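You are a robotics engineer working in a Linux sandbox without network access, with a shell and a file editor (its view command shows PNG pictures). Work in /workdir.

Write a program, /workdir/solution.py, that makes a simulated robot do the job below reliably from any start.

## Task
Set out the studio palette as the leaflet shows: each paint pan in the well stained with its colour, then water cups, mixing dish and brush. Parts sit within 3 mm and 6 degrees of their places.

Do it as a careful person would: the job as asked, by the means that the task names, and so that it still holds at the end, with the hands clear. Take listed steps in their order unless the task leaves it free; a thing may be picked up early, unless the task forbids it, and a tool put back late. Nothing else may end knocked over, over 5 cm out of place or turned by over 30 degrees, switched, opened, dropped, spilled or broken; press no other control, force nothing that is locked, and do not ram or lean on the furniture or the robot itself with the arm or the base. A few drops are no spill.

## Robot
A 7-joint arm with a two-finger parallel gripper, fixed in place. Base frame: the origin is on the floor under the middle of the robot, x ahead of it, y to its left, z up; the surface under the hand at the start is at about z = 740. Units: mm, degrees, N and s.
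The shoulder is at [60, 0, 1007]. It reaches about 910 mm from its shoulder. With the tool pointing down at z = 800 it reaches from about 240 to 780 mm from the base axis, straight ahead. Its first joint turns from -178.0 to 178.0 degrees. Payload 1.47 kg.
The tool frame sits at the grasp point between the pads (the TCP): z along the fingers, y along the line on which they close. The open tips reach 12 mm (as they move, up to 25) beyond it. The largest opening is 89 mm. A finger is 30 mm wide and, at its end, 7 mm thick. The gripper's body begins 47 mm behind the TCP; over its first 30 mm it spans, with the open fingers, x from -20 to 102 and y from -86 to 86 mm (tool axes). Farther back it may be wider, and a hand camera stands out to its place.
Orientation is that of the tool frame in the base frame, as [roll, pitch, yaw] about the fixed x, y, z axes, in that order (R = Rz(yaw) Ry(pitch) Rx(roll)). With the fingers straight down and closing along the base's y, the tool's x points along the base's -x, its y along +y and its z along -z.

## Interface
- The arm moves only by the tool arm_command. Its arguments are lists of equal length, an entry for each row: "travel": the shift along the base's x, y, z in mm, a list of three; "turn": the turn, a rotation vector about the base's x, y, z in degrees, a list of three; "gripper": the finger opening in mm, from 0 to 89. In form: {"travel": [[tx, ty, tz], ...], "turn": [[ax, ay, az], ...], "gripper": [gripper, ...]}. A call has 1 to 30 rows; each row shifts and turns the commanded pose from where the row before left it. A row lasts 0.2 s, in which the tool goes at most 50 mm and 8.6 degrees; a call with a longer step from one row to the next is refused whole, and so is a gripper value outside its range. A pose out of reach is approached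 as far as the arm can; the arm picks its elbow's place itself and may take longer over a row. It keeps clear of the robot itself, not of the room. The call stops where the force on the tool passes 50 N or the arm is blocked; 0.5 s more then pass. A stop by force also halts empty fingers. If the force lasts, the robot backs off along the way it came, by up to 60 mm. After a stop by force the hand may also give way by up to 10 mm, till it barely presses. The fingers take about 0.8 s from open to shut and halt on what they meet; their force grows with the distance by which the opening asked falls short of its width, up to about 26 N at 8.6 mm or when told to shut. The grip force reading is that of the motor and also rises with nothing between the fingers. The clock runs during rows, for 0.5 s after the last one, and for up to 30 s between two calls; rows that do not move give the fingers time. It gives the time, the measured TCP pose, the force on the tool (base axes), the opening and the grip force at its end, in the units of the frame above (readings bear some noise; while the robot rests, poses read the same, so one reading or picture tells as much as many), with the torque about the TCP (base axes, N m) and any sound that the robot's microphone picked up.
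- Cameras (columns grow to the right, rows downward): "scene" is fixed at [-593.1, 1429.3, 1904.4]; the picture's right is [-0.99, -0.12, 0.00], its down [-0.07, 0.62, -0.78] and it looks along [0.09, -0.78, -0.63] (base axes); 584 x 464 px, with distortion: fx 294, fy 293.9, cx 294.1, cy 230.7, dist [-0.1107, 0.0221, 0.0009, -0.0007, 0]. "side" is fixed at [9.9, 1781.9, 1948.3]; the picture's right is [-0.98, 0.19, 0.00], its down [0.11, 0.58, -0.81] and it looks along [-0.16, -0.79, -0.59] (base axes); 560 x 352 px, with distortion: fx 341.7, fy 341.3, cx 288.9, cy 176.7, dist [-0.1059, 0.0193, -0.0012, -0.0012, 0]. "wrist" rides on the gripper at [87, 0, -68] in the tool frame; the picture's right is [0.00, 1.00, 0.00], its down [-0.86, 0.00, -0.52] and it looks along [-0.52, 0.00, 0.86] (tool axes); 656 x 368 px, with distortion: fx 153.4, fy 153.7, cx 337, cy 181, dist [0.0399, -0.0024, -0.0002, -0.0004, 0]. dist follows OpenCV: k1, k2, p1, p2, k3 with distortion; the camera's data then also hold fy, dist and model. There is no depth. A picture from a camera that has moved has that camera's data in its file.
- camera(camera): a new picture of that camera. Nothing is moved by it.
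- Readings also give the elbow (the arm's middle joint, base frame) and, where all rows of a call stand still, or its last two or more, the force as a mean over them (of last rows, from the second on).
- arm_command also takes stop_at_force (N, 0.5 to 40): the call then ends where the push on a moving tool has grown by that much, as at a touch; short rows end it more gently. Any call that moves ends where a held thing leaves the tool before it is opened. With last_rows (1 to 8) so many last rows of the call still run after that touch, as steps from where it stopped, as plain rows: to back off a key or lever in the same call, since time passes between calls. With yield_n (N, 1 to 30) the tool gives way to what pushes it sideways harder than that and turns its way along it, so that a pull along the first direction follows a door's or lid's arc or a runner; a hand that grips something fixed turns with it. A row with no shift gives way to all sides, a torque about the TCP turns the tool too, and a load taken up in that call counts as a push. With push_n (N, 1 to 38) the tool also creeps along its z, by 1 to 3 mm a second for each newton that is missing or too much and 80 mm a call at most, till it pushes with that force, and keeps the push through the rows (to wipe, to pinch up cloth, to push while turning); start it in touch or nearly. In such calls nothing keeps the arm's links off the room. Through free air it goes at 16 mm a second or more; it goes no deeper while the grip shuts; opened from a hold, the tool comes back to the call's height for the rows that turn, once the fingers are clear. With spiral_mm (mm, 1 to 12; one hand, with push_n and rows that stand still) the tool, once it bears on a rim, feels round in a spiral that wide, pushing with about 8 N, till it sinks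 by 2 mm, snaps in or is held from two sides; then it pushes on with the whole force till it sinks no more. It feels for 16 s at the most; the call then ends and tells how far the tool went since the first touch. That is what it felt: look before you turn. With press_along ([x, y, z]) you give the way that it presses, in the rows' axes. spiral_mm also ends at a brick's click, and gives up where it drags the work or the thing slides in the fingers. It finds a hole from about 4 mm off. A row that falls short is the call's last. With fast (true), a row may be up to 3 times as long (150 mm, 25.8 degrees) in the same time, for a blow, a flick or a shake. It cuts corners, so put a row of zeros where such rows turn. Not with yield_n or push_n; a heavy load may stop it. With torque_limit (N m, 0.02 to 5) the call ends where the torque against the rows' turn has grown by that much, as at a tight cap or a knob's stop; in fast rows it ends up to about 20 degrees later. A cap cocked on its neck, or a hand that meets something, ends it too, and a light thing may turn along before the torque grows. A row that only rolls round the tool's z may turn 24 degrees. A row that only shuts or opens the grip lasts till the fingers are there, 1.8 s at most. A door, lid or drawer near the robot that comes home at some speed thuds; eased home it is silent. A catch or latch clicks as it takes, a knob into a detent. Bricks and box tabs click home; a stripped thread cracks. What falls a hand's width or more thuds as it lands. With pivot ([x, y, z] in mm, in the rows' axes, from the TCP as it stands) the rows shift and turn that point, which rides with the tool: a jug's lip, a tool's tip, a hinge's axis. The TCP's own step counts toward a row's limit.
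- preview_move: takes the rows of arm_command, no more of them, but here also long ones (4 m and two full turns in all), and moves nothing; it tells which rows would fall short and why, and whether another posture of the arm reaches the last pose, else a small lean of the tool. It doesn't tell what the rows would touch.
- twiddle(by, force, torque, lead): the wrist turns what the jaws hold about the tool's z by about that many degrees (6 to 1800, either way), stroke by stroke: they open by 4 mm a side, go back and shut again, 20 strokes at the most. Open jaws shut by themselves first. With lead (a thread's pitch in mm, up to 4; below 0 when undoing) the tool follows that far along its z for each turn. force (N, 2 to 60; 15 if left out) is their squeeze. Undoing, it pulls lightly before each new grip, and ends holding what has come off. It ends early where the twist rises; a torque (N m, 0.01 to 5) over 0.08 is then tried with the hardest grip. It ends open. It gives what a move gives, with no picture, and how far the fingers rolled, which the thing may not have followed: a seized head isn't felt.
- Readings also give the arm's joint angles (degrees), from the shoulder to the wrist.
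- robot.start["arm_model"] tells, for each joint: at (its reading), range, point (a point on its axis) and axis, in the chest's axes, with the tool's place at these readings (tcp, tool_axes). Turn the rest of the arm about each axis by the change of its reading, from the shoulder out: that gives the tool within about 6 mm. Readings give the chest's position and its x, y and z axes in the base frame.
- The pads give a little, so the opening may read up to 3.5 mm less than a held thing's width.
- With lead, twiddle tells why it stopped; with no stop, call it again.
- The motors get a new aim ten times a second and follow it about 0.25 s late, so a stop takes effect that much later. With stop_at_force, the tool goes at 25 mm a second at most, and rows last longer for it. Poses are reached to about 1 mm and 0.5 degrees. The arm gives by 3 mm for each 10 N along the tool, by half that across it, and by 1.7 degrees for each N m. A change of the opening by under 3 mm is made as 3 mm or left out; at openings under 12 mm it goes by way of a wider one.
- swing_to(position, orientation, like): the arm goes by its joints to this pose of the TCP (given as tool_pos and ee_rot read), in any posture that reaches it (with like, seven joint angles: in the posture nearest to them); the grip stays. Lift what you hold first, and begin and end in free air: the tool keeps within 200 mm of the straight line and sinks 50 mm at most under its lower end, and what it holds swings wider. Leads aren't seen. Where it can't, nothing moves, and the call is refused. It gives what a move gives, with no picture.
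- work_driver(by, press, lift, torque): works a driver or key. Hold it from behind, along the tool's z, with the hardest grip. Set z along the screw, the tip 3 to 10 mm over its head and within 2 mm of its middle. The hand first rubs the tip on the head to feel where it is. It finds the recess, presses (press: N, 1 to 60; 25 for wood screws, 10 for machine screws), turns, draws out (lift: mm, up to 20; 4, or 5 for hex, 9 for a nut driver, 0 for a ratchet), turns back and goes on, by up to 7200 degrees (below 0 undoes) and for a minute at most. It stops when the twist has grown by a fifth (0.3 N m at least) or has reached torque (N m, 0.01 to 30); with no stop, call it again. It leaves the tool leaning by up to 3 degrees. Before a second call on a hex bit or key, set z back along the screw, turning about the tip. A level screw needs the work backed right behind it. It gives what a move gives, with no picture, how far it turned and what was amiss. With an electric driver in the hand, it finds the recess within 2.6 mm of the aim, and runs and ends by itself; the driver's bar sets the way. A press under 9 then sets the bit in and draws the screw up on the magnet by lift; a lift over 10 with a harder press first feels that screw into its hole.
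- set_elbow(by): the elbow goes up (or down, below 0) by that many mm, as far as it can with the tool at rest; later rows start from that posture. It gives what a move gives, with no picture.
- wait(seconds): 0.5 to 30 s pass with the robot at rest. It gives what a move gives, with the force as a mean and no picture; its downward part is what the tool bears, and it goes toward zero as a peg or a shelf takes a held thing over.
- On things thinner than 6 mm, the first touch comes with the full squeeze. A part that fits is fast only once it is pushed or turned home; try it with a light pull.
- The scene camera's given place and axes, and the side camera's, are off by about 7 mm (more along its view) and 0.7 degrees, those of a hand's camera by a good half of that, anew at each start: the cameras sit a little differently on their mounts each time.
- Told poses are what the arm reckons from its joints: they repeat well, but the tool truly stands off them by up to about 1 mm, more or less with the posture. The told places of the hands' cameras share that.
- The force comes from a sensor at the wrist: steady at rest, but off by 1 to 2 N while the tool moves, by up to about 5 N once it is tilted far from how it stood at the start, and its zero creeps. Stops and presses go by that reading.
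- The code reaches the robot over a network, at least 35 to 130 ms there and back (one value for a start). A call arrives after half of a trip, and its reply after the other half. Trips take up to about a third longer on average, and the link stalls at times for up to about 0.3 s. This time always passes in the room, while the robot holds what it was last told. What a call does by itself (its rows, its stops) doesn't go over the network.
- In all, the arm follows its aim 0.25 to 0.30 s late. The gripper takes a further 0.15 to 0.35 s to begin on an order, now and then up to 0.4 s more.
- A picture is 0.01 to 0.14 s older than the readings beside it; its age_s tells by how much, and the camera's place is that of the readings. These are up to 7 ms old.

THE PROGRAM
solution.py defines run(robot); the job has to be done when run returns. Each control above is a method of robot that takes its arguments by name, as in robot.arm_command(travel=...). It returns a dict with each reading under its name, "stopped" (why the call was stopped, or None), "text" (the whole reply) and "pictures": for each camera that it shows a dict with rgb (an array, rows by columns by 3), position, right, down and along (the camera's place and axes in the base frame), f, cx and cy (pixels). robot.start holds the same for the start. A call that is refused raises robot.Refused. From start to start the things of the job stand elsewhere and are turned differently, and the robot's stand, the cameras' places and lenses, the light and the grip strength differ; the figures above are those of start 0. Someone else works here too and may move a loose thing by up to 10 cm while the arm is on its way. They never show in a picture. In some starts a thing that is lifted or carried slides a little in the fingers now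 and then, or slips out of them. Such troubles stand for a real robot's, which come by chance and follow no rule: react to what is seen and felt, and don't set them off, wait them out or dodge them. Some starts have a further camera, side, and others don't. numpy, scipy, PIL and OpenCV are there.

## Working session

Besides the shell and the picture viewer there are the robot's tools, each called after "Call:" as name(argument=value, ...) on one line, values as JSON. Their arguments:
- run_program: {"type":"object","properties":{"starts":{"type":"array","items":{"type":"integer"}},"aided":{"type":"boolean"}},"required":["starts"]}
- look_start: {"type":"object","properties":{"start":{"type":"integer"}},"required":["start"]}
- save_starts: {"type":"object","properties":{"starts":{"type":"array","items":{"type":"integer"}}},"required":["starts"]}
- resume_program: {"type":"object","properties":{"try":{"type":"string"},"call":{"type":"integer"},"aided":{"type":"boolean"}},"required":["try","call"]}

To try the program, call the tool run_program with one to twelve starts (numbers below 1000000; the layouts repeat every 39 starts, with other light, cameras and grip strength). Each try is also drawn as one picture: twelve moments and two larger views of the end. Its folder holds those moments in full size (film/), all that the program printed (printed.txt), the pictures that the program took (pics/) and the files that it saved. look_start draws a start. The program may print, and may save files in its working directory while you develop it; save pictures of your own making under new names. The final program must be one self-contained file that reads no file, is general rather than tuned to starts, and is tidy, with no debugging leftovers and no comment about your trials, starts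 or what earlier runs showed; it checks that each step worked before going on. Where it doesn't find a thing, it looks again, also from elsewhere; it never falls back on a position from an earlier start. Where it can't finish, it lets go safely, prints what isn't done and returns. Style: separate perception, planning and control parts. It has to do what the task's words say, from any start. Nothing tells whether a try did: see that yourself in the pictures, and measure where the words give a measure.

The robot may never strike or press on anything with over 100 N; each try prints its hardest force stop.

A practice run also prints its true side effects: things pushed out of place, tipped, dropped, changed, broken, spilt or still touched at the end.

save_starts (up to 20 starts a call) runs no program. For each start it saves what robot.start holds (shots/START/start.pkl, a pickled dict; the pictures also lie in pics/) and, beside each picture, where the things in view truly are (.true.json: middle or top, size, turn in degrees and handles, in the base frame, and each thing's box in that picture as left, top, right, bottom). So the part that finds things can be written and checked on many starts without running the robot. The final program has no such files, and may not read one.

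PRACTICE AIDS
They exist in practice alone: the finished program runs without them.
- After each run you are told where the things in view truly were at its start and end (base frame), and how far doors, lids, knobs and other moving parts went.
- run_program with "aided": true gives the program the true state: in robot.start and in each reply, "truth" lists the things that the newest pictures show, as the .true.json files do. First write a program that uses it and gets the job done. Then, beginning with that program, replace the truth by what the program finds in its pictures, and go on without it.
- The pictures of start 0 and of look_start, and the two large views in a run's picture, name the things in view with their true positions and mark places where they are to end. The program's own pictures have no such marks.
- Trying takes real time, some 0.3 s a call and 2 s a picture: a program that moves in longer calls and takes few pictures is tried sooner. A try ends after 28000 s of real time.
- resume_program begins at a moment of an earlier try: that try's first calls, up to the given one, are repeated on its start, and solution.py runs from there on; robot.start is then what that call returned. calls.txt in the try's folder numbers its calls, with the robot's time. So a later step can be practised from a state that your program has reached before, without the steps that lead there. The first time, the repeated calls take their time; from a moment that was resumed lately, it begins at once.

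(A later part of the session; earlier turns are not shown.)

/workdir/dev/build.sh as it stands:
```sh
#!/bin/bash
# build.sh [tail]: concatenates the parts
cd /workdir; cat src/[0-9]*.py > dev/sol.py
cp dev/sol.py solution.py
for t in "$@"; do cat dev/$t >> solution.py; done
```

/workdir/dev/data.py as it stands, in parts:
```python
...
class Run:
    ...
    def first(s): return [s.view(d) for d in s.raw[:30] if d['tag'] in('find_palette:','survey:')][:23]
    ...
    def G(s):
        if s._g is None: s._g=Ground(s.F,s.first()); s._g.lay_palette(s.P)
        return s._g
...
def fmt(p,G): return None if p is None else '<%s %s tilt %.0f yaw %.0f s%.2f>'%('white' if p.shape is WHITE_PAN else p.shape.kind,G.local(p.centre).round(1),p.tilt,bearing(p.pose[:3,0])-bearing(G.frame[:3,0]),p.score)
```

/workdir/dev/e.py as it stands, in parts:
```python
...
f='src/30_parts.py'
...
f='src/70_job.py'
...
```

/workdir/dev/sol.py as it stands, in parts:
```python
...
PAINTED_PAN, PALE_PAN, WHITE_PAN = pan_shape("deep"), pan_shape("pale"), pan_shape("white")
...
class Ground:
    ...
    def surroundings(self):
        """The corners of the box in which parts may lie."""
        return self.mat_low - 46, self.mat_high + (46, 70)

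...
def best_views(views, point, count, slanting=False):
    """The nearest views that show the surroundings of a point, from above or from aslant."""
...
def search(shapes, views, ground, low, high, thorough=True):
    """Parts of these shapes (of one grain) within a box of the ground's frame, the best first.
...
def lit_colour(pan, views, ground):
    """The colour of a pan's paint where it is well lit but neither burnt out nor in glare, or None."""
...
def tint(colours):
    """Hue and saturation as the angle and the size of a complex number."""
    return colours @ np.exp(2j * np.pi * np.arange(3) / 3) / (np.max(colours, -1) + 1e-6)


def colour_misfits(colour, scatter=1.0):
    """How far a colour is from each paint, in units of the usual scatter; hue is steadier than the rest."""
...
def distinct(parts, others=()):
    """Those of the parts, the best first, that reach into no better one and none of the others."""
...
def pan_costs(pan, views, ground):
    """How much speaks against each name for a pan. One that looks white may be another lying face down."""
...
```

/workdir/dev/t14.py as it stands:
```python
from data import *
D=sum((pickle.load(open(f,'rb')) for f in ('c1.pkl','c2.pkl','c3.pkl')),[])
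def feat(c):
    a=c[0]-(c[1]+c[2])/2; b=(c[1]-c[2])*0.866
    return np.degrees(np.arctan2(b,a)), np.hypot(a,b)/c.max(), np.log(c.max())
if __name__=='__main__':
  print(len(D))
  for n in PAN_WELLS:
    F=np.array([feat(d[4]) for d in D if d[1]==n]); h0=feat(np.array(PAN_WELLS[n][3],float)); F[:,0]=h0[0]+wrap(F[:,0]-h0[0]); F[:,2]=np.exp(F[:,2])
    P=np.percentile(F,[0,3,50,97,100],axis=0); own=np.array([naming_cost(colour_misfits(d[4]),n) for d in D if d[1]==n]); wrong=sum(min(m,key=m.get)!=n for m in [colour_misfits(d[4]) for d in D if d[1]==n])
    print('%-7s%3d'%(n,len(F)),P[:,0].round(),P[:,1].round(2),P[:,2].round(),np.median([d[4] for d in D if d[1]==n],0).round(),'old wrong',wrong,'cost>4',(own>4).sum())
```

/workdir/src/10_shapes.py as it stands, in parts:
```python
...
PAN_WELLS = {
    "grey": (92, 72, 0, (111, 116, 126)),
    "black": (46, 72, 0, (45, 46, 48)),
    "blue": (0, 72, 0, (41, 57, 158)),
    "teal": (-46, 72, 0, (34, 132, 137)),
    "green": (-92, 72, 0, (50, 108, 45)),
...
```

```bash
cd /workdir; cat src/65_hand.py src/70_job.py
```

```text
class Hand:
    """Takes, carries and lets go of parts, checking each step."""

    def __init__(self, arm):
        self.arm = arm
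        self.shape = self.held = None
        self.width = OPEN

    def part(self):
        """The part in the fingers."""
        return Part(self.shape, self.arm.tool @ self.held)

    def is_holding(self):
        return self.held is not None and abs(self.arm.opening - self.width + 1.5) < 4

    def check_hold(self):
        if not self.is_holding():
            raise Trouble("the part is not in the fingers")

    def take(self, part, grip, width):
        """From just behind a grip, goes round the part, shuts the fingers and lifts it."""
        arm, tool = self.arm, part.pose @ grip
        arm.move(backed(tool, HOVER - 6))
        if not arm.feel(tool, 2.5, 4, 10):
            arm.move(backed(tool, HOVER))
            raise Trouble("the fingers met something")
        seen = inverse(arm.tool) @ part.pose
        arm.set_grip(max(0.0, width - 12))
        self.shape, self.width = part.shape, width
        self.held = pose(seen[:3, 3] * (1, 0, 1) + Y * inverse(grip)[1, 3], inverse(grip)[:3, :3])
        arm.load = carry(self.held, part.shape.skin)
        self.check_hold()
        arm.move(shifted(arm.aim, Z * 20), 10)
        self.check_hold()

    def look(self):
        """A picture, by which the part's pose in the fingers is brought up to date."""
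        view, where = self.arm.look(), self.part().pose
        near = view.above(carry(where, Z * self.shape.half[2])) if self.shape.kind == "pan" else view
        firm = fit_part(self.shape, where, [near], HELD_FAST, (2, 1.5), view.tool)
        slid = fit_part(self.shape, where, [near], SLID, (8, 6, 4, 3, 2, 1.5), view.tool)
        best = slid if slid.score > 1.2 * firm.score + 0.05 else firm
        if best.score > 0.2:
            self.held = inverse(view.tool) @ best.pose
        return view

    def lower(self, seated):
        """Lowers the part to a pose of the hand; gives how far above that it came to bear.

        A part that stops with its bevel in the well's mouth is pushed on gently; a cup would jam, and is eased in.
        """
        short = self._press(seated, 1.5, 4)
        if self.shape is CUP and 1.7 < short < WELL_DEPTH - 0.5:
            return self.jiggle(seated, 6, 2.5)
        return self._press(seated, 0.8, 9) if 2.5 < short < WELL_DEPTH - 0.5 else short

    def _press(self, seated, step, force):
        self.arm.feel(shifted(seated, -Z * 0.8), step, force)
        return self.arm.tool[2, 3] - seated[2, 3]

    def jiggle(self, seated, force=8, width=3.5):
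        """Feels round for the well's mouth; gives how far the part then is above its seat."""
        self.arm.follow([self.arm.aim], push_n=force, spiral_mm=width, press_along=[0.0, 0.0, -1.0])
        self.arm.aim = self.arm.tool
        return self.arm.tool[2, 3] - seated[2, 3]

    def let_go(self, way):
        """Opens the fingers a little and draws back; gives the part as it was left."""
        arm, part = self.arm, self.part()
        arm.set_grip(self.width + SLACK)
        self.held, arm.load = None, np.zeros((1, 3))
        arm.move(shifted(arm.aim, way * 12), 6)
        arm.move(shifted(arm.aim, way * (HOVER - 12)))
        return part


HOVER = 34.0
HELD_FAST, SLID = (0.5, 0, 0.2, 0, 0.3, 0), (1.5, 0.3, 4, 0.5, 3, 0.5)


# =============================================================================
# The job
# =============================================================================

TOLERANCE = np.array([2.1, 3.0, 5.5])
ATTEMPTS, SURVEYS = 10, 8


class Job:
    """Finds the things and sets them out one by one."""

    def __init__(self, robot):
        self.robot = robot
        self.arm = Arm(robot)
        self.hand = Hand(self.arm)
        self.kinematics = self.arm.kinematics
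        self.ground = None
        self.parts, self.placed, self.dropped = {}, set(), set()
        self.cradle, self.fixtures = [], []
        self.surveys = 0

    # Looking ---------------------------------------------------------------

    def others(self, *names):
        return [part for name, part in self.parts.items() if name not in names]

    def room(self, name=None):
        """The room for handling the named part, or for moving about among all of them."""
        return Room(self.ground, self.others(name), self.cradle + self.fixtures, 14.0 * bool(self.dropped))

    def look_at(self, room, point, distance, heading, lean):
        """A picture of a point, from as near to the wished side as the arm and the room allow."""
        if self.hand.held is None:
            self.arm.grip = OPEN
        changes = sorted(itertools.product((0, -25, 25, -50, 50, -90, 90), (0, 12, -12, 25, 40)),
                         key=lambda change: abs(change[0]) / 2 + abs(change[1]))
        tries = 0
        for aside, more in changes:
            tool = viewpoint(point, distance, heading + aside, lean + more, room.cruise)
            if tries < 3 and room.is_open(tool, OPEN) and self.kinematics.posture(tool) is not None:
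                tries += 1
                if self.arm.travel(tool, room):
                    return [self.arm.look()]
        return []

    def spot_the_palette(self):
        """A picture that shows the palette and its rough pose; the hand turns about to find it."""
        arm, start = self.arm, self.arm.raised(self.arm.tool, TABLE_GUESS + 300)
        for angle in (None, 0, 35, -35, 70, -70, 105, -105):
            if angle is not None and not arm.swing(pose(turn(Z * angle) @ (420, 0, start[2, 3]), hand_axes(angle, 15))):
                continue
            view = arm.look()
            palette, score = spot_palette(view)
            if score > 0.45:
                palette, share = calibrate([view], palette, arm.mount)
                if share > 0.5:
                    return view, palette
        raise Trouble("the palette is not in sight")

    def find_palette(self):
        """Measures the palette and the camera's mount from several sides and by a light touch."""
        arm = self.arm
        view, palette = self.spot_the_palette()
        views, room = [view], Room(Ground(palette))
        for distance, aside, lean in ((230, 0, 20), (190, 60, 35), (170, 110, 0), (190, -50, 30),
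                                      (160, -110, -5), (150, 0, 50), (150, -60, -15)):
            views += self.look_at(room, palette[:3, 3], distance, self.kinematics.azimuth(palette[:3, 3]) + aside, lean)
            palette, share = calibrate(views, palette, arm.mount)
        if share < 0.5:
            raise Trouble("the palette could not be measured")
        spots = [carry(palette, (x, -90, tip_reach(0))) for x in (-130, 130)]
        spot = min(spots, key=lambda s: abs(np.linalg.norm(s[:2]) - 480))
        touch = pose(spot, hand_axes(self.kinematics.azimuth(spot)))
        arm.grip = 0.0
        if arm.travel(shifted(touch, Z * 8), room) and not arm.feel(shifted(touch, -Z * 4), 1.0, 2):
            arm.follow([arm.aim])
            if abs(arm.tool[2, 3] - spot[2]) < 3.5:
                palette = calibrate(views, shifted(palette, Z * (arm.tool[2, 3] - spot[2])), arm.mount, True)[0]
        arm.move(shifted(arm.aim, Z * 40))
        self.ground = Ground(palette)
        return views

    def palette_in(self, view, hidden=()):
        """The palette's pose as a close picture shows it, or None; notes it if the palette has slid."""
        view = view.without(hidden)
        palette, share = palette_nearby(view, self.ground.palette, self.placed)
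        if share < 0.65:
            rival = palette_nearby(view, self.ground.palette, self.placed, far=True)
            palette, share = rival if rival[1] > share + 0.1 else (palette, share)
        if share < 0.5:
            return None
        if np.abs(difference(self.ground.palette, palette) * (1, 1, 1, 1, 1, 2)).max() > 1:
            self.lay_palette(palette)
        return palette

    def lay_palette(self, palette):
        self.ground.lay_palette(palette, self.placed)
        self.parts.update({name: at_home(name, palette) for name in self.placed})

    def find_palette_again(self):
        """Looks from high above for a palette that is not where it was."""
        centre = self.ground.palette[:3, 3]
        for aside in (0, 50, -50):
            for view in self.look_at(self.room(), centre, 260, self.kinematics.azimuth(centre) + aside, 10):
                rough = spot_palette(view, centre[2])[0]
                palette, share = palette_nearby(view, rough, self.placed, far=True)
                if share > 0.5:
                    return self.lay_palette(palette)
        raise Trouble("the palette is not in sight")

    def survey(self, views=()):
        """Looks all round the palette, each time from other sides, and takes stock of the loose parts."""
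        palette, room, views = self.ground.palette, self.room(), list(views)
        twist = (0, 40, -40)[self.surveys % 3]
        for x, y, aside, lean in SURVEY:
            point = carry(palette, (x, y, 0))
            views += self.look_at(room, point, 190, self.kinematics.azimuth(point) + aside + twist, lean)
        self.ground = Ground(palette, views)
        earlier, self.parts = self.parts, {}
        self.lay_palette(palette)
        self.take_stock(views, self.surveys > 0)
        self.find_cups(views, [earlier[cup] for cup in CUPS if cup in earlier])
        for name, part in earlier.items():
            if name not in self.parts and distinct([part], self.others()):
                self.parts[name] = part
        self.surveys += 1
        self.note_cradle()

    def take_stock(self, views, thorough):
        """Finds dish, brush and pans in pictures of the whole mat."""
        ground = self.ground
        low, high = ground.surroundings()
        for name, box in (("mixing dish", (low + 30, high - 30)), ("brush", ((-80, 110), (80, 180))),
                          ("brush", (low + 30, high - 30))):
            if name not in self.parts:
                found = candidates(name, views, ground, *box, self.others())
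                self.parts.update({name: part for part in found if part.score > SURE[part.shape]})
        missing = [name for name in PAN_WELLS if name not in self.parts]
        if missing:
            fits = search([PAINTED_PAN, WHITE_PAN], views, ground, low, high, thorough)
            self.parts.update(name_pans(fits, missing, views, ground, self.others()))

    def find_cups(self, views, earlier):
        """A cup shows little from afar, so each likely spot is looked at closely."""
        missing = [name for name in CUPS if name not in self.parts]
        if not missing:
            return
        likely = candidates(CUPS[0], views, self.ground, *self.ground.surroundings(), self.others(), 6, self.surveys > 0)
        for guess in distinct(earlier + likely):
            if missing and distinct([guess], self.others()):
                cup = self.look_closely(missing[0], guess)[0]
                if cup and distinct([cup], self.others()):
                    self.parts[missing.pop(0)] = cup

    def note_cradle(self):
        """A brush that lies above the mat is on its cradle, which stays behind."""
        brush = self.parts.get("brush")
        if brush and not self.cradle and not self.ground.is_on_palette(brush.centre):
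            if brush.centre[2] - self.ground.height(brush.centre) > BRUSH_RADIUS + 5:
                axes = pose(brush.centre, turn(Z * bearing(brush.pose[:3, 2])))
                self.cradle = [carry(axes, corners((x - 5, -14, -10), (x + 5, 14, 6))) for x in (-FORK_X, FORK_X)]

    def inspect(self, part, distance=135):
        """Close pictures of a part from two sides, or three if it does not lie flat."""
        room, heading = self.room(), self.kinematics.azimuth(part.centre)
        sides = [(heading + aside, 0) for aside in (-50, 50)]
        if part.shape is not BRUSH and part.tilt > 135:
            sides = [(heading + aside, -10) for aside in (-75, 0, 75)]
        elif part.shape is not BRUSH and part.tilt > 45:
            axis = heading + wrap(bearing(part.pose[:3, 2]) - heading, 180)
            sign = -1 if axis > heading else 1
            sides = [(axis + sign * aside, lean) for aside, lean in ((15, -8), (90, 20), (165, -8))]
        elif distance > 135 or (part.shape is not BRUSH and part.tilt > 6):
            sides = [(heading + aside, lean) for aside, lean in ((-85, 0), (0, 15), (85, 0))]
        if self.kinematics.spin(self.arm.tool) > 0:
            sides.reverse()
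        distance += 0.6 * (part.shape.radius - 25)
        return [view for side in sides for view in self.look_at(room, part.centre, distance, *side)]

    def nearby(self, name, views, point, reach, count=1):
        spot = self.ground.local(point)[:2]
        return views and candidates(name, views, self.ground, spot - reach, spot + reach, self.others(name), count)

    def look_closely(self, name, guess):
        """The named part if it lies about as guessed, or None, and close pictures of the spot."""
        views = self.inspect(guess)
        part = confirmed(name, guess, views, self.ground) if views else None
        if part and abs(part.tilt - guess.tilt) < 30:
            return part, views
        for other in self.nearby(name, views, guess.centre, 16):
            views = self.inspect(other) + views
            return confirmed(name, other, views, self.ground), views
        return None, views

    def seek(self, name, guess):
        """The same for a part that may have been moved, or have bounced, some way off."""
        part, views = self.look_closely(name, guess)
        for distance in () if part else (200, 240):
            views = self.inspect(Part(PAINTED_PAN, pose(guess.centre)), distance)
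            for other in self.nearby(name, views, guess.centre, 128, 3):
                part, views = self.look_closely(name, other)
                if part:
                    return part, views
        return part, views

    def find(self, name):
        """Where the named part is now, and close pictures of it; looks ever more widely."""
        for again in (False, True, True):
            if again and self.surveys < SURVEYS:
                self.survey()
            if name in self.parts:
                part, views = self.seek(name, self.parts[name])
                if part:
                    self.parts[name] = part = Part(part.shape, levelled(part), part.score)
                    return part, views
                del self.parts[name]
        raise Lost("it was not found")

    def aligned(self, views, hidden=()):
        """Those of the pictures that show the palette, freed by it of the arm's small errors."""
        seen = [(view, self.palette_in(view, hidden)) for view in views]
        return [view.aligned(palette, self.ground.palette) for view, palette in seen if palette is not None]

    def sits_right(self, name, views):
        """Whether aligned pictures show the named part seated in its place; a cup may have jammed aslant."""
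        palette, shape = self.ground.palette, SHAPES[name]
        views = [view.without(self.others(name)) for view in views] if shape is DISH else views
        part = fit_part(shape, palette @ HOMES[name], views, LEVEL)
        if len(views) > 1:
            askew = fit_part(shape, palette @ HOMES[name], views)
            if shape is CUP and askew.tilt > 3.2 and askew.score > 1.15 * part.score:
                return False
            part = askew if askew.score > 1.25 * part.score else part
        least = SURE[shape] * (0.6 if shape is CUP else 0.7)
        return part.score > least and (off_home(name, part, palette) < TOLERANCE).all()

    def is_home(self, name, views):
        """Whether a part that has just been seen or let go is in its place."""
        part = self.parts[name]
        return ((off_home(name, part, self.ground.palette) < TOLERANCE + (3, 2, 3)).all()
                and self.sits_right(name, self.aligned(views, [part])))

    # Handling --------------------------------------------------------------

    def pick(self, name, part, views, aside=False):
        """Picks a part up by the best plan that the arm can carry out, after a last look."""
        arm, room = self.arm, self.room(name)
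        for plan in Planner(self.kinematics, room).plans(name, part, aside):
            tool = part.pose @ plan.grip
            arm.grip = plan.width + plan.slack
            if not arm.travel(backed(tool, HOVER), room, [backed(tool, HOVER / 2), tool, shifted(tool, Z * 40)]):
                continue
            view = arm.look()
            last = fit_part(part.shape, part.pose, [view], LEVEL)
            if last.score < 0.5 * part.score or np.linalg.norm(last.centre - part.centre) > 3:
                raise Trouble("the part has moved")
            part = fit_part(part.shape, part.pose, [view, view, *views[:3]], (2, 2, 0.1, 0.1, 0.1, 3))
            self.hand.take(part, plan.grip, plan.width)
            return plan
        return None

    def carry_to(self, name, tool, height):
        """Brings the held part to a height above a pose of the hand."""
        arrived = self.arm.travel(shifted(tool, Z * height), self.room(name), [tool])
        self.hand.check_hold()
        if not arrived:
            raise Trouble("the place is out of reach")

    def line_up(self, name, home, height):
        """Holds the part so high over its place; gives the hand's pose that will seat it."""
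        arm, hand = self.arm, self.hand
        for _ in range(4):
            over = shifted(self.ground.palette @ home @ inverse(hand.held), Z * height)
            if np.abs(difference(arm.aim, over)).max() > 12:
                self.carry_to(name, shifted(over, -Z * height), height)
            view = hand.look()
            hand.check_hold()
            palette = self.palette_in(view, [hand.part()])
            if palette is None:
                self.find_palette_again()
                continue
            seated = palette @ home @ inverse(hand.held)
            change = np.abs(difference(arm.aim, shifted(seated, Z * height))).max()
            if change <= 12:
                arm.move(shifted(seated, Z * height))
            if change < 3:
                return seated
        raise Trouble("the part could not be lined up")

    def put_home(self, name, plan):
        """Lines the held part up over its place, lowers it in and lets go."""
        arm, hand = self.arm, self.hand
        height = WELL_DEPTH + 8
        for attempt in range(3):
            seated = self.line_up(name, plan.home, height)
            short = hand.lower(seated)
            if short > 4.2 and attempt == 2 and hand.shape is not BRUSH:
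                short = hand.jiggle(seated)
            hand.check_hold()
            if short < 4.2:
                self.parts[name] = hand.let_go(Z)
                return
            arm.move(shifted(seated, Z * height))
        raise Trouble("the part does not go in")

    def set_down(self, name, tool):
        """Sets the held part down on the mat, for a new grip."""
        arm, hand = self.arm, self.hand
        self.carry_to(name, tool, 30)
        arm.feel(shifted(tool, -Z * 5), 1.5, 3, 12)
        if arm.tool[2, 3] - tool[2, 3] > 9 and hand.is_holding():
            self.fixtures.append(hand.part().centre + corners((-35, -35, -10), (35, 35, 5)))
            raise Trouble("something lies on that spot")
        part = hand.let_go(-arm.tool[:3, 2])
        self.parts[name] = Part(part.shape, self.as_it_falls(part))

    def as_it_falls(self, part):
        """The pose in which a part that is let go will probably come to lie."""
        rotation = part.pose[:3, :3]
        if part.shape is not BRUSH and part.tilt < 45:
            rotation = Rotation.align_vectors([Z], [rotation[:, 2]])[0].as_matrix() @ rotation
        return pose((*part.centre[:2], self.ground.rest_heights(part.shape, rotation[None], part.centre[None])[0, 0]),
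                    rotation)

    def free_the_hand(self, name):
        """After a mishap: sets down what the fingers still hold and notes where the part may be."""
        arm, hand = self.arm, self.hand
        if hand.held is None:
            return
        if hand.is_holding():
            ends = Planner(self.kinematics, self.room(name)).set_downs(hand.part(), inverse(hand.held), hand.width)
            for cost, tool, _ in sorted(ends, key=lambda end: end[0])[:3]:
                with contextlib.suppress(Trouble):
                    if cost < np.inf and hand.is_holding():
                        return self.set_down(name, tool)
        if hand.is_holding():
            arm.feel(shifted(arm.tool, -Z * 150), 3, 3)
        part = hand.let_go(Z)
        self.parts[name] = Part(part.shape, self.as_it_falls(part))
        self.dropped.add(name)

    def loose_near(self, part, name):
        """The gaps between a part and the loose ones other than the named."""
        points = np.vstack(part.pieces())[::3, None, :2]
        return {other: np.linalg.norm(points - np.vstack(loose.pieces())[::3, :2], axis=2).min()
                for other, loose in self.parts.items() if other != name and other not in self.placed}

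    def clear_the_way(self, name, part, gap):
        """Moves aside the nearest loose thing within a gap of a part; tells whether there was one."""
        gaps = self.loose_near(part, name)
        for other in sorted((other for other in gaps if gaps[other] < gap), key=gaps.get)[:2]:
            try:
                plan = self.pick(other, *self.find(other), aside=True)
                if plan:
                    self.set_down(other, plan.release)
                    return True
            except Lost:
                continue
            finally:
                self.free_the_hand(other)
        return False

    def bring_home(self, name):
        """One go at a part; tells whether it is then in its place."""
        self.clear_the_way(name, at_home(name, self.ground.palette), 12)
        part, views = self.find(name)
        if self.is_home(name, views):
            return True
        plan = self.pick(name, part, views)
        if plan is None:
            if not self.clear_the_way(name, part, 55):
                raise Trouble("there is no way to grip it")
        elif plan.home is None:
            self.set_down(name, plan.release)
        else:
            self.put_home(name, plan)
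            return self.is_home(name, [self.arm.look()])
        return False

    def set_out(self, name):
        """Brings one part to its place, in as many goes as that takes."""
        self.placed.discard(name)
        self.lay_palette(self.ground.palette)
        for _ in range(ATTEMPTS):
            try:
                if self.bring_home(name):
                    self.placed.add(name)
                    self.dropped.discard(name)
                    return self.lay_palette(self.ground.palette)
            except Lost:
                return
            except Trouble:
                self.free_the_hand(name)

    def doubtful(self):
        """Those placed parts that pictures of the whole palette do not show in their places."""
        palette, room = self.ground.palette, self.room()
        views = []
        for x, y, aside in ((-70, -50, -50), (-70, 50, 50), (70, 50, -50), (70, -50, 50)):
            point = carry(palette, (x, y, 0))
            views += self.look_at(room, point, 160, self.kinematics.azimuth(point) + aside, 5)
        if len(self.aligned(views)) < 2:
            self.find_palette_again()
        views = self.aligned(views)
        return [name for name in HOMES if name in self.placed and not self.sits_right(
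            name, best_views(views, self.parts[name].centre, 3, SHAPES[name] is CUP))]

    def work(self):
        self.survey(self.find_palette())
        if len(self.parts) < len(HOMES):
            self.survey()
        for stage in STAGES:
            for name in stage:
                self.set_out(name)
            for name in self.doubtful() + [name for name in stage if name not in self.placed]:
                self.set_out(name)

    def withdraw(self):
        self.arm.move(self.arm.raised(self.arm.aim, TABLE_GUESS + 150))
        self.arm.set_grip(OPEN)


# Points of the palette's frame to look at: x, y, the camera's turn from outward and the hand's lean.
SURVEY = ((-170, -130, 0, 15), (-350, -130, -40, 15), (-350, 0, 40, 10), (-330, 150, -30, 15), (-170, 150, 30, 25),
          (0, 150, -20, 30), (170, 150, 40, 25), (220, 120, -70, 10), (350, 150, 0, 15), (340, 110, 70, 5),
          (370, 0, -40, 10), (210, 0, 30, 10), (350, -140, 40, 15), (180, -140, -30, 15), (0, -150, 20, 15))


def run(robot):
    job = Job(robot)
    try:
        job.work()
    except Trouble as trouble:
        print(f"Stopped: {trouble}.")
    job.withdraw()
    undone = [name + " pan" * (name in PAN_WELLS) for name in HOMES if name not in job.placed]
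    print("Not set out: " + ", ".join(undone) + "." if undone else "The palette is set out.")
```

```bash
cd /workdir/dev; cat data.py t16.py log.py trace.py drop.py lg.sh; ls
```

```text
from sol import *
import sol, pickle, glob, time
np.set_printoptions(suppress=True,linewidth=200)
def shots(run,mount=None):
    if mount is None:
        d=pickle.load(open(run+'/shots.pkl','rb')); mount=Mount(d,reading_pose(d)); c=cal(run); mount.error=c['err']; mount.place=c.get('place',mount.place)
    out=[]
    with open(run+'/shots.pkl','rb') as f:
        while True:
            try: d=pickle.load(f)
            except EOFError: break
            d['rgb']=cv2.imdecode(d['rgb'],1)
            v=View(d,reading_pose(d),d['width'],mount); v.tag=d['tag']; v.truth=d['truth']; v.call=d['call']; out.append(v)
    return out
def cal(run): return pickle.load(open(run+'/cal.pkl','rb'))
def crop(v,pt,r=36,s=4):
    u=v.project(np.array(pt,float)); M=np.array([[s,0,r*s-u[0]*s],[0,s,r*s-u[1]*s]])
    return np.ascontiguousarray(np.clip(cv2.warpAffine(v.rgb,M,(2*r*s,2*r*s),flags=cv2.INTER_CUBIC),0,255).astype(np.uint8)[:,:,::-1]),M
def sheet(ims,cols,name='a'):
    ims=list(ims)
    while len(ims)%cols: ims.append(ims[0]*0)
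    cv2.imwrite(f'/workdir/view/{name}.png',np.vstack([np.hstack(ims[i:i+cols]) for i in range(0,len(ims),cols)]))
def label(im,t,y=12): cv2.putText(im,t,(2,y),0,.42,(0,0,0),3); cv2.putText(im,t,(2,y),0,.42,(0,255,255),1); return im
def ray(v,u):
    K=np.array([[v.focal[0],0,v.middle[0]],[0,v.focal[1],v.middle[1]],[0,0,1]])
    x=cv2.undistortPointsIter(np.array([[u]],float),K,np.array(v.distortion,float),None,None,(3,50,1e-6))[0,0]
    return unit(v.camera[:3,:3]@np.r_[x,1])
def uncrop(M,p): return (np.array(p,float)-M[:,2])/M[0,0]
def onz(v,u,z): d=ray(v,u); return v.eye+d*(z-v.eye[2])/d[2]
def tri(obs):
    A=np.zeros((3,3));b=np.zeros(3)
    for v,u in obs: d=ray(v,u); Q=np.eye(3)-np.outer(d,d); A+=Q; b+=Q@v.eye
    return np.linalg.solve(A,b)

def draw(im,M,v,part,col=None):
    S=part.shape; w=S.weights_from(carry(inverse(part.pose),v.eye),part.pose[2,:3]); i=np.nonzero(w)[0]
    for k,u in zip(i,v.project(carry(part.pose,S.points[i]))):
        p=M@np.r_[u,1]; cv2.circle(im,(int(p[0]*4),int(p[1]*4)),4,col or [(0,0,255),(0,255,0),(255,255,0)][S.looks[k]],-1,8,2)
    return im
def sname(s): return 'white' if s is WHITE_PAN else s.kind
def nms(parts):
    out=[]
    for p in parts:
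        if not any(p.overlaps(o) for o in out): out.append(p)
    return out
def truth_pose(v,name):
    for t in v.truth or []:
        if t['name'].startswith(name): return t
class Run:
    def __init__(s,name):
        s.dir=name if '/' in name else '/workdir/runs/'+name; s.name=s.dir.split('/')[-1]; s.cal=cal(s.dir); s.raw=[]
        with open(s.dir+'/shots.pkl','rb') as f:
            while True:
                try: s.raw.append(pickle.load(f))
                except EOFError: break
        s.mount=Mount(s.raw[0],reading_pose(s.raw[0])); s.mount.error=s.cal['err']; s.mount.place=s.cal.get('place',s.mount.place); s.P=s.cal['P']; s.F=s.cal.get('frame',s.P); s._g=None
    def view(s,d):
        d=dict(d); d['rgb']=cv2.imdecode(d['rgb'],1); v=View(d,reading_pose(d),d['width'],s.mount); v.tag=d['tag']; v.truth=d['truth']; v.call=d['call']; return v
    def get(s,tag='',a=0,b=10**9,n=40): return [s.view(d) for d in [d for d in s.raw if d['tag'].startswith(tag) and a<=d['call']<=b][:n]]
    def first(s): return [s.view(d) for d in s.raw[:30] if d['tag'] in('find_palette:','survey:')][:23]
    @property
    def G(s):
        if s._g is None: s._g=Ground(s.F,s.first()); s._g.lay_palette(s.P)
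        return s._g
def runs(pat): return (Run(r) for r in sorted(glob.glob('/workdir/runs/'+pat)))
import re
def parse_part(name,txt,G):
    m=re.match(r'<(\w+) \[([^\]]*)\] tilt (\S+) yaw (\S+) s([\d.]+)>',txt); c=[float(x) for x in m[2].replace(',',' ').split()]; t=float(m[3]); y=float(m[4])
    R=G.frame[:3,:3]@turn(Z*y)@(turn(Y*t) if t>45 else np.eye(3)) if t<45 or t>135 else G.frame[:3,:3]@turn(Z*y)@turn(Y*t)
    return Part(SHAPES[name],pose(carry(G.frame,c),R),float(m[5]))
def scene(R,call):
    """ground with placed parts and the known parts at a call"""
    G=R.G; placed=set(); parts={}; n=0; cur=None; pal=R.F
    for l in open(R.dir+'/log.txt'):
        m=re.match(r'  #(\d+)',l)
        if m: n=int(m[1])
        if n>call: break
        if l.startswith('< survey') or '< survey' in l[:14]: parts={}
        m=re.match(r'=   ([a-z ]+) (<.*>)',l)
        if m: parts[m[1]]=parse_part(m[1],m[2],G)
        m=re.match(r'> set_out \[([a-z ]+)\]',l)
        if m: cur=m[1]; placed.discard(cur)
        if l.startswith('<< bring_home True'): placed.add(cur)
        m=re.match(r'<+ lay_palette None \[([^\]]*)\]',l)
        if m: pal=nudged(R.F,np.array([float(x) for x in m[1].split()]))
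    G.lay_palette(pal,placed); parts.update({k:at_home(k,pal) for k in placed})
    return G,parts,placed
def fmt(p,G): return None if p is None else '<%s %s tilt %.0f yaw %.0f s%.2f>'%('white' if p.shape is WHITE_PAN else p.shape.kind,G.local(p.centre).round(1),p.tilt,bearing(p.pose[:3,0])-bearing(G.frame[:3,0]),p.score)
from data import *
import sys
for R in runs(sys.argv[1]):
    txt=open(R.dir+'/log.txt').read(); G=R.G; vs=R.first(); true={}
    for m in re.finditer(r'>> pick \[([a-z]+) (<pan.*?>)', txt): true.setdefault(m[1],parse_part(m[1],m[2],G))
    oth=[parse_part(m[1],m[2],G) for m in list(re.finditer(r'=   (mixing dish) (<.*>)',txt))[:1]]
    fits=search([PAINTED_PAN,WHITE_PAN],vs,G,*G.surroundings(),False); named=name_pans(fits,list(PAN_WELLS),vs,G,oth)
    print(R.name,'missing',[n for n in PAN_WELLS if n not in named],'off',[(n,round(float(np.linalg.norm(named[n].centre-true[n].centre)))) for n in named if n in true and np.linalg.norm(named[n].centre-true[n].centre)>6],flush=True)


BUDGET = [1100, 3300]


class _Logged:
    def __init__(s, robot):
        import time
        s._r = robot; s.start = robot.start; s.Refused = robot.Refused; s.last = robot.start
        s.n = 0; s.shots = []; s.truth = robot.start.get('truth'); s.f = open('log.txt', 'w'); s.t0 = time.time(); s.tag = ''

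    def note(s, *a):
        print(*a, file=s.f, flush=True)

    def __getattr__(s, name):
        import time, pickle
        def call(**k):
            s.n += 1
            if s.n > BUDGET[0] or time.time() - s.t0 > BUDGET[1]: raise RuntimeError('dev budget')
            opts = {a: b for a, b in k.items() if a not in ('travel', 'turn', 'gripper', 'position', 'orientation', 'like')}
            try:
                r = getattr(s._r, name)(**k)
            except s.Refused as e:
                s.note('  #%d' % s.n, name, 'REFUSED', e); raise
            if r.get('truth'): s.truth = r['truth']
            if name == 'camera':
                d = dict(r['pictures'][k['camera']]); d.update(tool_pos=s.last['tool_pos'], ee_rot=s.last['ee_rot'], width=s.last['width'], truth=r.get('truth'), tag=s.tag, call=s.n)
                d['rgb'] = cv2.imencode('.png', d['rgb'])[1]
                with open('shots.pkl', 'ab') as f: pickle.dump(d, f)
                s.note('  #%d shot %d %s' % (s.n, len(s.shots), s.tag)); s.shots.append(1)
            elif name == 'preview_move':
                if 'short' in r['text']: s.note('  #%d' % s.n, r['text'][:200])
            else:
                s.last = r
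                extra = [l for l in r['text'].split('\n') if l.split(':')[0] not in ('time', 'tool_pos', 'ee_rot', 'contact_force', 'wrist_torque', 'width', 'gripper_force', 'joint angles', 'elbow', 'chest position', 'chest axes') and not l.startswith('joints allow')]
                s.note('  #%d %.0fs' % (s.n, time.time() - s.t0), name[:5], len(k.get('travel', [])), opts or '', r['tool_pos'], r['ee_rot'], 'F', r['contact_force'], 'w', r['width'], r['gripper_force'], 'q', [round(a) for a in r['joint angles']], ' '.join(extra)[:260])
            return r
        return call


_run = run


def _fmt(x, job):
    if isinstance(x, Part):
        G = job.ground
        return '<%s %s tilt %.0f yaw %.0f s%.2f>' % (x.shape.kind, np.round(G.local(x.centre), 1).tolist(), x.tilt, bearing(x.pose[:3, 0]) - bearing(G.palette[:3, 0]), x.score)
    if isinstance(x, Plan):
        return '<plan %.1f w%.0f+%.0f tz%s %s>' % (x.cost, x.width, x.slack, np.round(x.grip[:3, 2], 2).tolist(), 'home' if x.home is not None else 'stage lean %.0f' % angle_between(x.release[:3, 2], -Z))
    if isinstance(x, View): return 'V'
    if isinstance(x, np.ndarray): return str(np.round(x[:3, 3] if x.shape == (4, 4) else x, 1).tolist())
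    if isinstance(x, (list, tuple)): return '[' + ' '.join(_fmt(a, job) for a in x) + ']'
    if isinstance(x, float): return '%.2f' % x
    return str(x)


def run(robot):
    import time, pickle, traceback
    R = _Logged(robot); S = {}; G = globals(); depth = [0]; t0 = time.time(); events = []
    init = Job.__init__
    def __init__(s, r): init(s, r); S['job'] = s
    Job.__init__ = __init__
    def dump():
        j = S['job']
        if j.ground: pickle.dump(dict(P=j.ground.palette, err=j.arm.mount.error, place=j.arm.mount.place, frame=j.ground.frame, truth=R.truth, parts={n: p.pose for n, p in j.parts.items()}), open('cal.pkl', 'wb'))
    def wrap_(owner, name, after=None, quiet=False):
        f = getattr(owner, name) if owner else G[name]
        def g(*a, **k):
            j = S['job']; args = a[1:] if owner else a
            if not quiet: R.note('>' * (depth[0] + 1), name, _fmt(args, j), '#%d %.0fs' % (R.n, time.time() - t0)); old = R.tag; R.tag = name.replace('look_closely','seek') + ':' + (args[0] if args and isinstance(args[0], str) else old.split(':')[-1])
            depth[0] += 1
            try: r = f(*a, **k)
            except Trouble as e:
                R.note('!' * depth[0], name, 'TROUBLE', e)
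                if not getattr(e, 'told', 0): e.told = 1; events.append('%s %s #%d' % (R.tag, e, R.n))
                raise
            finally:
                depth[0] -= 1
                if not quiet: R.tag = old
            R.note('<' * (depth[0] + 1), name, _fmt(r, j), after(j, args, r) if after else '')
            return r
        setattr(owner, name, g) if owner else G.__setitem__(name, g)
    def ev(text): events.append('%s #%d' % (text, R.n)); return ''
    def stock(j, a, r):
        dump(); m = [n for n in HOMES if n not in j.parts]
        if m or S.get('surveyed'): ev('survey missing %s' % m)
        S['surveyed'] = 1
        return '\n' + '\n'.join('=   %s %s' % (n, _fmt(p, j)) for n, p in j.parts.items())
    wrap_(Job, 'find_palette', lambda j, a, r: (dump(), np.round(j.ground.palette[:3, 3], 1), np.round(j.arm.mount.error, 2)))
    wrap_(Job, 'survey', stock)
    for n in ('find_palette_again', 'seek', 'look_closely', 'pick', 'put_home', 'free_the_hand', 'set_out', 'bring_home'): wrap_(Job, n)
    wrap_(Job, 'set_down', lambda j, a, r: ev('staged ' + a[0]))
    wrap_(Job, 'clear_the_way', lambda j, a, r: ev('cleared for ' + a[0]) if r else '', True)
    wrap_(Job, 'doubtful', lambda j, a, r: (dump(), ev('doubtful %s' % r) if r else ''))
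    wrap_(Job, 'sits_right', lambda j, a, r: '%s %s %s' % (a[0], _fmt([S['prev'], S['fit']][len(a[1]) < 2:], j), off_home(a[0], S['fit'], j.ground.palette).round(1)), True)
    wrap_(Job, 'is_home', lambda j, a, r: '' if r or len(a[1]) > 1 else ev('unseated ' + a[0]), True)
    wrap_(Hand, 'take', lambda j, a, r: _fmt(j.hand.held, j))
    def dh(h): return '%s p%.1f' % ((h[:3, 3] - S['held'][:3, 3]).round(1), turn_vector(h[:3, :3] @ S['held'][:3, :3].T)[1])
    wrap_(Hand, 'look', lambda j, a, r: 'held %s | firm %.2f slid %.2f %s %s' % (dh(j.hand.held), S['prev'].score, S['fit'].score, dh(inverse(r.tool) @ S['fit'].pose), ev('slid %s %s' % (R.tag.split(':')[-1], dh(j.hand.held))) if np.abs(difference(S['held'], j.hand.held)).max() > 4 else ''), True)
    wrap_(Job, 'lay_palette', lambda j, a, r: np.round(difference(j.ground.frame, a[0]), 1), True)
    wrap_(Hand, 'lower', lambda j, a, r: ev('short %.1f %s' % (r, R.tag.split(':')[-1])) if r > 2.5 else '', True)
    wrap_(Hand, 'jiggle', lambda j, a, r: ev('jiggled %.1f' % r), True)
    wrap_(None, 'palette_nearby', lambda j, a, r: np.round(difference(a[1], r[0]), 2), True)
    wrap_(None, 'confirmed', lambda j, a, r: 'best %s' % _fmt(S.get('best'), j), True)
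    wrap_(None, 'candidates', None, True)
    fo = Arm.follow
    def follow(s, poses, **k):
        r = fo(s, poses, **k); d = difference(poses[-1], s.tool)
        if r and np.abs(d).max() > 1: R.note('    off', d.round(1))
        return r
    Arm.follow = follow
    fp, br, tk = G['fit_part'], G['best_reading'], Hand.take
    def fit(*a, **k): S['prev'] = S.get('fit'); S['fit'] = fp(*a, **k); return S['fit']
    def best(*a, **k): S['best'] = br(*a, **k); return S['best']
    def take(s, *a): tk(s, *a); S['held'] = s.held
    G['fit_part'], G['best_reading'], Hand.take = fit, best, take
    try: _run(R)
    except Exception: R.note(traceback.format_exc()); print(traceback.format_exc()[-200:])
    R.note('EVENTS', '; '.join(events))
    print('%.0fs #%d' % (time.time() - t0, R.n), '; '.join(e for e in events if not e.startswith('staged'))[:400])


def _droppy():
    import random
    rnd = random.Random(); done = set(); ct = Job.carry_to; state = {}
    def carry_to(s, name, tool, height):
        if name not in done and (name in ('mixing dish', 'brush') or rnd.random() < (0.7 if 'cup' in name else 0.25)):
            state['on'] = (s, name); done.add(name)
        try: return ct(s, name, tool, height)
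        finally: state.clear()
    Job.carry_to = carry_to
    fo = Arm.follow
    def follow(s, poses, **k):
        if state and len(poses) > 4:
            j, name = state.pop('on')
            on = [i for i, p in enumerate(poses[:-1]) if j.ground.is_on_palette(p[:3, 3], 10)] or list(range(1, len(poses) - 1))
            i = rnd.choice(on); g = s.grip
            if i > 1: fo(s, poses[:i - 1])
            s.grip = j.hand.width + 10; fo(s, poses[max(i - 1, 0):i + 2]); s.grip = g; fo(s, [s.aim])
            j.robot.note('FORCED DROP', name, np.round(j.ground.local(s.tool[:3, 3])))
            return False
        return fo(s, poses, **k)
    Arm.follow = follow


_droppy()
BUDGET[:] = [1300, 3600]
#!/bin/bash
# lg.sh run from to : compact log between two call numbers
python3 - "$@" <<'P'
import sys,re
r,a,b=sys.argv[1],int(sys.argv[2]),int(sys.argv[3]); n=0
for l in open('/workdir/runs/'+r+'/log.txt'):
    m=re.match(r'  #(\d+)',l)
    if m: n=int(m[1])
    if a<=n<=b:
        l=re.sub(r' q \[[^\]]*\]','',l) if len(sys.argv)<5 else l
        l=re.sub(r' \d+s arm_c','',l); l=re.sub(r'stopped in row (\d+): the force on the tool changed.*',r'STOP\1',l); l=l.replace("{'stop_at_force': ",'sf').replace(', ',' ').replace('mean force','mF')
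        print(l.rstrip()[:190])
P
ba.py
ba0.npy
base.py
build.sh
c1.pkl
c2.pkl
c3.pkl
data.py
drop.py
e.py
e1.py
e2.py
e3.py
e4.py
ed.py
exp1.py
exp_cup.py
gather.py
lg.sh
log.py
o.txt
o1.txt
o2.txt
show.py
sol.py
t1.py
t10.py
t11.py
t12.py
t13.py
t14.py
t15.py
t16.py
t2.py
t20.py
t21.py
t22.py
t23.py
t24.py
t25.py
t26.py
t27.py
t28.py
t29.py
t3.py
t30.py
t31.py
t32.py
t33.py
t34.py
t35.py
t36.py
t37.py
t38.py
t4.py
t5.py
t6.py
t7.py
t8.py
t9.py
touch.py
trace.py
v1.py
vis.py
```

```bash
cd /workdir/dev; export OMP_NUM_THREADS=1; ./build.sh log.py trace.py; cat > t40.py <<'E'
from data import *
R=Run('016_start23'); txt=open(R.dir+'/log.txt').read(); G=R.G; vs=R.first()
print([l.strip() for l in txt.split('\n') if re.match(r'=   (black|brush|mixing)',l) or 'pick [black' in l][:6])
fits=search([PAINTED_PAN,WHITE_PAN],vs,G,*G.surroundings(),False)
for p in distinct([f for f in fits if f.score>.3]):
    v=best_views(vs,p.centre,5); c=pan_costs(p,v,G); n=min(c,key=c.get)
    col=lit_colour(p,v,G)
    print(fmt(p,G),n,round(c[n],1),'black',round(c['black'],1),None if col is None else col.round())
E
python3 t40.py
```

```text
['=   mixing dish <dish [-265.5, 54.7, 2.0] tilt 0 yaw 184 s0.58>', '=   brush <brush [1.1, 142.7, 2.4] tilt 90 yaw -89 s0.59>', '=   black <pan [-63.2, -195.2, -10.6] tilt 26 yaw 95 s0.52>', '=   mixing dish <dish [-265.7, 54.3, 2.0] tilt 0 yaw 184 s0.56>', '=   brush <brush [0.6, 142.9, 2.1] tilt 90 yaw 90 s0.55>', '=   black <pan [-63.4, -193.2, -9.7] tilt 33 yaw 94 s0.53>']
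<pan [-243.5  166.7   -3.9] tilt 2 yaw 175 s0.62> purple 0.6 black 56.2 [ 92.  45. 134.]
<white [177.9 161.   -4.6] tilt 1 yaw 174 s0.62> white 1.6 black 5.0 [255. 262. 271.]
<pan [369.3  86.9  -4.2] tilt 1 yaw 128 s0.58> gold 0.8 black 66.0 [199. 147.  43.]
<pan [251.1 160.8  -4.4] tilt 2 yaw 130 s0.56> red 0.8 black 85.3 [207.  38.  38.]
<pan [-167.8  182.1  -10. ] tilt 32 yaw 90 s0.54> brown 1.1 black 46.2 [84. 52. 35.]
<pan [ 346.1 -179.    -4.3] tilt 1 yaw 168 s0.54> orange 0.7 black 74.4 [228. 116.  28.]
<pan [271.1  56.1  -3.6] tilt 0 yaw 106 s0.52> green 0.7 black 66.3 [ 56. 129.  47.]
<pan [ -63.2 -195.2  -10.6] tilt 26 yaw 95 s0.52> brown 3.3 black 6.5 [35. 31. 29.]
<pan [-378.9  -16.7   -6.9] tilt 24 yaw 122 s0.52> yellow 1.1 black 91.2 [209. 195.   1.]
<pan [381.1  14.9  -8.9] tilt 25 yaw 90 s0.52> blue 0.5 black 55.4 [ 37.  49. 134.]
<pan [ 386.5 -115.8  -10.5] tilt 35 yaw -20 s0.51> teal 0.6 black 75.6 [ 22. 125. 129.]
<pan [-267.2 -111.4   -3.9] tilt 2 yaw 129 s0.46> pink 0.5 black 54.1 [210.  98. 150.]
<white [-313.3  -27.2   -4.1] tilt 1 yaw 158 s0.46> beige 0.4 black 30.3 [197. 173. 139.]
<pan [272.8 -47.7  -4. ] tilt 2 yaw 111 s0.46> grey 0.7 black 10.1 [135. 138. 151.]
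<white [-302.4   20.4   -9. ] tilt 94 yaw 80 s0.34> white 2.8 black 3.3 [94. 93. 90.]
<white [-223.9   30.2   -4.4] tilt 2 yaw 95 s0.32> white 1.3 black 11.0 [164. 164. 160.]
<white [-229.2   88.2   -7.5] tilt 95 yaw -132 s0.32> white 1.4 black 7.0 [128. 130. 131.]
<pan [ -4.5 133.6  -6.7] tilt 98 yaw -93 s0.31> black 0.2 black 0.2 [45. 46. 48.]
<pan [ 29.9 133.4  -6.8] tilt 99 yaw -93 s0.31> black 1.9 black 1.9 [45. 45. 44.]
```

```bash
cd /workdir/dev; cat t15.py; ls -la *.pkl; ls t3*.py | head -20; tail -20 t38.py
```

```text
from t14 import *
for kind in ('survey','close'):
    print(kind,{n:np.median([d[4] for d in D if d[1]==n and d[2]==kind],0).round().astype(int).tolist() for n in PAN_WELLS})
REF={n:np.sqrt(np.median([d[4] for d in D if d[1]==n and d[2]=='survey'],0)*np.median([d[4] for d in D if d[1]==n and d[2]=='close'],0)).round() for n in PAN_WELLS}
print({n:tuple(int(x) for x in v) for n,v in REF.items()})
def tint(c):
    return (c@np.array([1,-.5+.866j,-.5-.866j]))/c.max(-1)
def mis(c,st=(0.016,0.025),sr=(0.018,0.08),sv=0.17,off=20):
    P=np.array(list(REF.values())); t=tint(P); d=(tint(c)-t)*abs(t)/t; noise=1+10/c.max()
    v=np.log((c.max()+off)/(P.max(1)+off))
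    return dict(zip(REF,np.sqrt((d.imag/(st[0]+st[1]*abs(t))/noise)**2+(d.real/(sr[0]+sr[1]*abs(t))/noise)**2+(v/sv)**2)))
M=[(d,mis(d[4])) for d in D]
for n in PAN_WELLS:
    own=np.array([m[n] for d,m in M if d[1]==n]); mar=sorted([(round(min(v for k,v in m.items() if k!=n)-m[n],1),min((k for k in m if k!=n),key=m.get),d[0][:3]+'_'+d[0][9:],d[2][0],int(d[3])) for d,m in M if d[1]==n])
    print('%-7s'%n,np.percentile(own,[50,90,100]).round(1),[(float(x[0]),*x[1:]) for x in mar[:3]])
-rw-r--r-- 1 agent agent 27602 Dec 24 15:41 c1.pkl
-rw-r--r-- 1 agent agent 33203 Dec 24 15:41 c2.pkl
-rw-r--r-- 1 agent agent 24226 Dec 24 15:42 c3.pkl
t3.py
t30.py
t31.py
t32.py
t33.py
t34.py
t35.py
t36.py
t37.py
t38.py
from data import *
R=Run('014_start16'); V=R.first(); G=R.G; G.lay_palette(R.P,list(HOMES)[:9]+['mixing dish','first cup'])
im=np.clip((G.floor[200:600,450:950][::-1]+24)*4.5,0,255).astype(np.uint8); cv2.imwrite('/workdir/view/a.png',im)
for sh in (DISH,BRUSH,CUP):
    t=time.time(); lo,hi=G.surroundings(); f=search([sh],V,G,lo+30,hi-30); print(sh.kind,time.time()-t,[(G.local(p.centre).round(),round(p.score,2)) for p in f[:3]])
```

```bash
cd /workdir/dev; export OMP_NUM_THREADS=1; cat t14.py | tail -12; cat > t41.py <<'E'
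from t14 import *
def mis(c,ab):
    P=np.array([w[3] for w in PAN_WELLS.values()],float); t=tint(P); dp=abs(t); d=(tint(c)/t-1)*dp; g=ab/(c.max()+1)
    v=np.log((c.max()+20)/(P.max(1)+20))
    return dict(zip(PAN_WELLS,np.sqrt((d.imag/np.hypot(.016+.025*dp,g))**2+(d.real/np.hypot(.018+.08*dp,g))**2+(v/.17)**2)))
for ab in (None,1.5,2.2,3):
    M=[(d,mis(d[4],ab) if ab else colour_misfits(d[4])) for d in D]
    print(ab,{k:round(v,1) for k,v in (mis(np.array([35.,31,29]),ab) if ab else colour_misfits(np.array([35.,31,29]))).items() if k in('black','brown')})
    for n in ('black','brown','grey','green','purple','teal','white'):
        own=np.array([m[n] for d,m in M if d[1]==n]); mar=sorted([(round(min(v for k,v in m.items() if k!=n)-m[n],1),min((k for k in m if k!=n),key=m.get)) for d,m in M if d[1]==n])
        print('  %-7s'%n,np.percentile(own,[50,90,100]).round(1),[(float(x[0]),*x[1:]) for x in mar[:2]])
E
python3 t41.py
```

```text
from data import *
D=sum((pickle.load(open(f,'rb')) for f in ('c1.pkl','c2.pkl','c3.pkl')),[])
def feat(c):
    a=c[0]-(c[1]+c[2])/2; b=(c[1]-c[2])*0.866
    return np.degrees(np.arctan2(b,a)), np.hypot(a,b)/c.max(), np.log(c.max())
if __name__=='__main__':
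  print(len(D))
  for n in PAN_WELLS:
    F=np.array([feat(d[4]) for d in D if d[1]==n]); h0=feat(np.array(PAN_WELLS[n][3],float)); F[:,0]=h0[0]+wrap(F[:,0]-h0[0]); F[:,2]=np.exp(F[:,2])
    P=np.percentile(F,[0,3,50,97,100],axis=0); own=np.array([naming_cost(colour_misfits(d[4]),n) for d in D if d[1]==n]); wrong=sum(min(m,key=m.get)!=n for m in [colour_misfits(d[4]) for d in D if d[1]==n])
    print('%-7s%3d'%(n,len(F)),P[:,0].round(),P[:,1].round(2),P[:,2].round(),np.median([d[4] for d in D if d[1]==n],0).round(),'old wrong',wrong,'cost>4',(own>4).sum())
None {'black': np.float64(7.4), 'brown': np.float64(5.4)}
  black   [1.3 2.7 5.2] [(-0.9, 'grey'), (0.3, 'grey')]
  brown   [1.1 2.2 4.7] [(-0.2, 'beige'), (2.0, 'orange')]
  grey    [0.9 1.5 2.4] [(0.4, 'black'), (1.2, 'black')]
  green   [1.2 2.2 3.4] [(7.5, 'yellow'), (8.1, 'yellow')]
  purple  [1.1 1.6 2.8] [(6.6, 'blue'), (6.9, 'blue')]
  teal    [1.  1.6 2.3] [(10.3, 'blue'), (10.5, 'blue')]
  white   [1.  2.  5.3] [(-0.9, 'beige'), (0.5, 'grey')]
1.5 {'black': np.float64(4.5), 'brown': np.float64(5.4)}
  black   [1.1 2.2 3.5] [(-0.9, 'grey'), (0.3, 'grey')]
  brown   [1.2 2.2 4.9] [(-0.5, 'beige'), (2.1, 'orange')]
  grey    [0.8 1.5 2.3] [(0.3, 'black'), (1.1, 'black')]
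  green   [1.2 2.3 3.6] [(7.8, 'yellow'), (8.4, 'yellow')]
  purple  [1.1 1.6 2.8] [(6.8, 'blue'), (7.2, 'blue')]
  teal    [1.1 1.6 2.4] [(10.6, 'blue'), (10.7, 'blue')]
  white   [1.  2.  5.2] [(-0.7, 'beige'), (0.5, 'grey')]
2.2 {'black': np.float64(3.4), 'brown': np.float64(4.9)}
  black   [0.9 2.2 3.5] [(-1.1, 'grey'), (0.3, 'grey')]
  brown   [1.1 2.1 4.7] [(-0.7, 'beige'), (2.2, 'orange')]
  grey    [0.8 1.4 2.3] [(0.2, 'black'), (0.9, 'black')]
  green   [1.2 2.2 3.5] [(7.5, 'yellow'), (8.1, 'yellow')]
  purple  [1.1 1.6 2.8] [(6.6, 'blue'), (6.9, 'blue')]
  teal    [1.  1.6 2.4] [(10.1, 'blue'), (10.3, 'blue')]
  white   [0.9 1.9 4.8] [(-0.4, 'beige'), (0.7, 'grey')]
3 {'black': np.float64(2.7), 'brown': np.float64(4.5)}
  black   [0.8 2.2 3.4] [(-1.4, 'grey'), (0.2, 'grey')]
  brown   [1.1 2.  4.5] [(-0.8, 'beige'), (2.3, 'beige')]
  grey    [0.8 1.4 2.3] [(0.1, 'black'), (0.8, 'black')]
  green   [1.2 2.2 3.5] [(7.2, 'yellow'), (7.7, 'yellow')]
  purple  [1.1 1.5 2.8] [(6.3, 'blue'), (6.4, 'blue')]
  teal    [1.  1.6 2.4] [(9.5, 'blue'), (9.7, 'blue')]
  white   [0.9 1.8 4.4] [(-0.2, 'beige'), (0.7, 'grey')]
```

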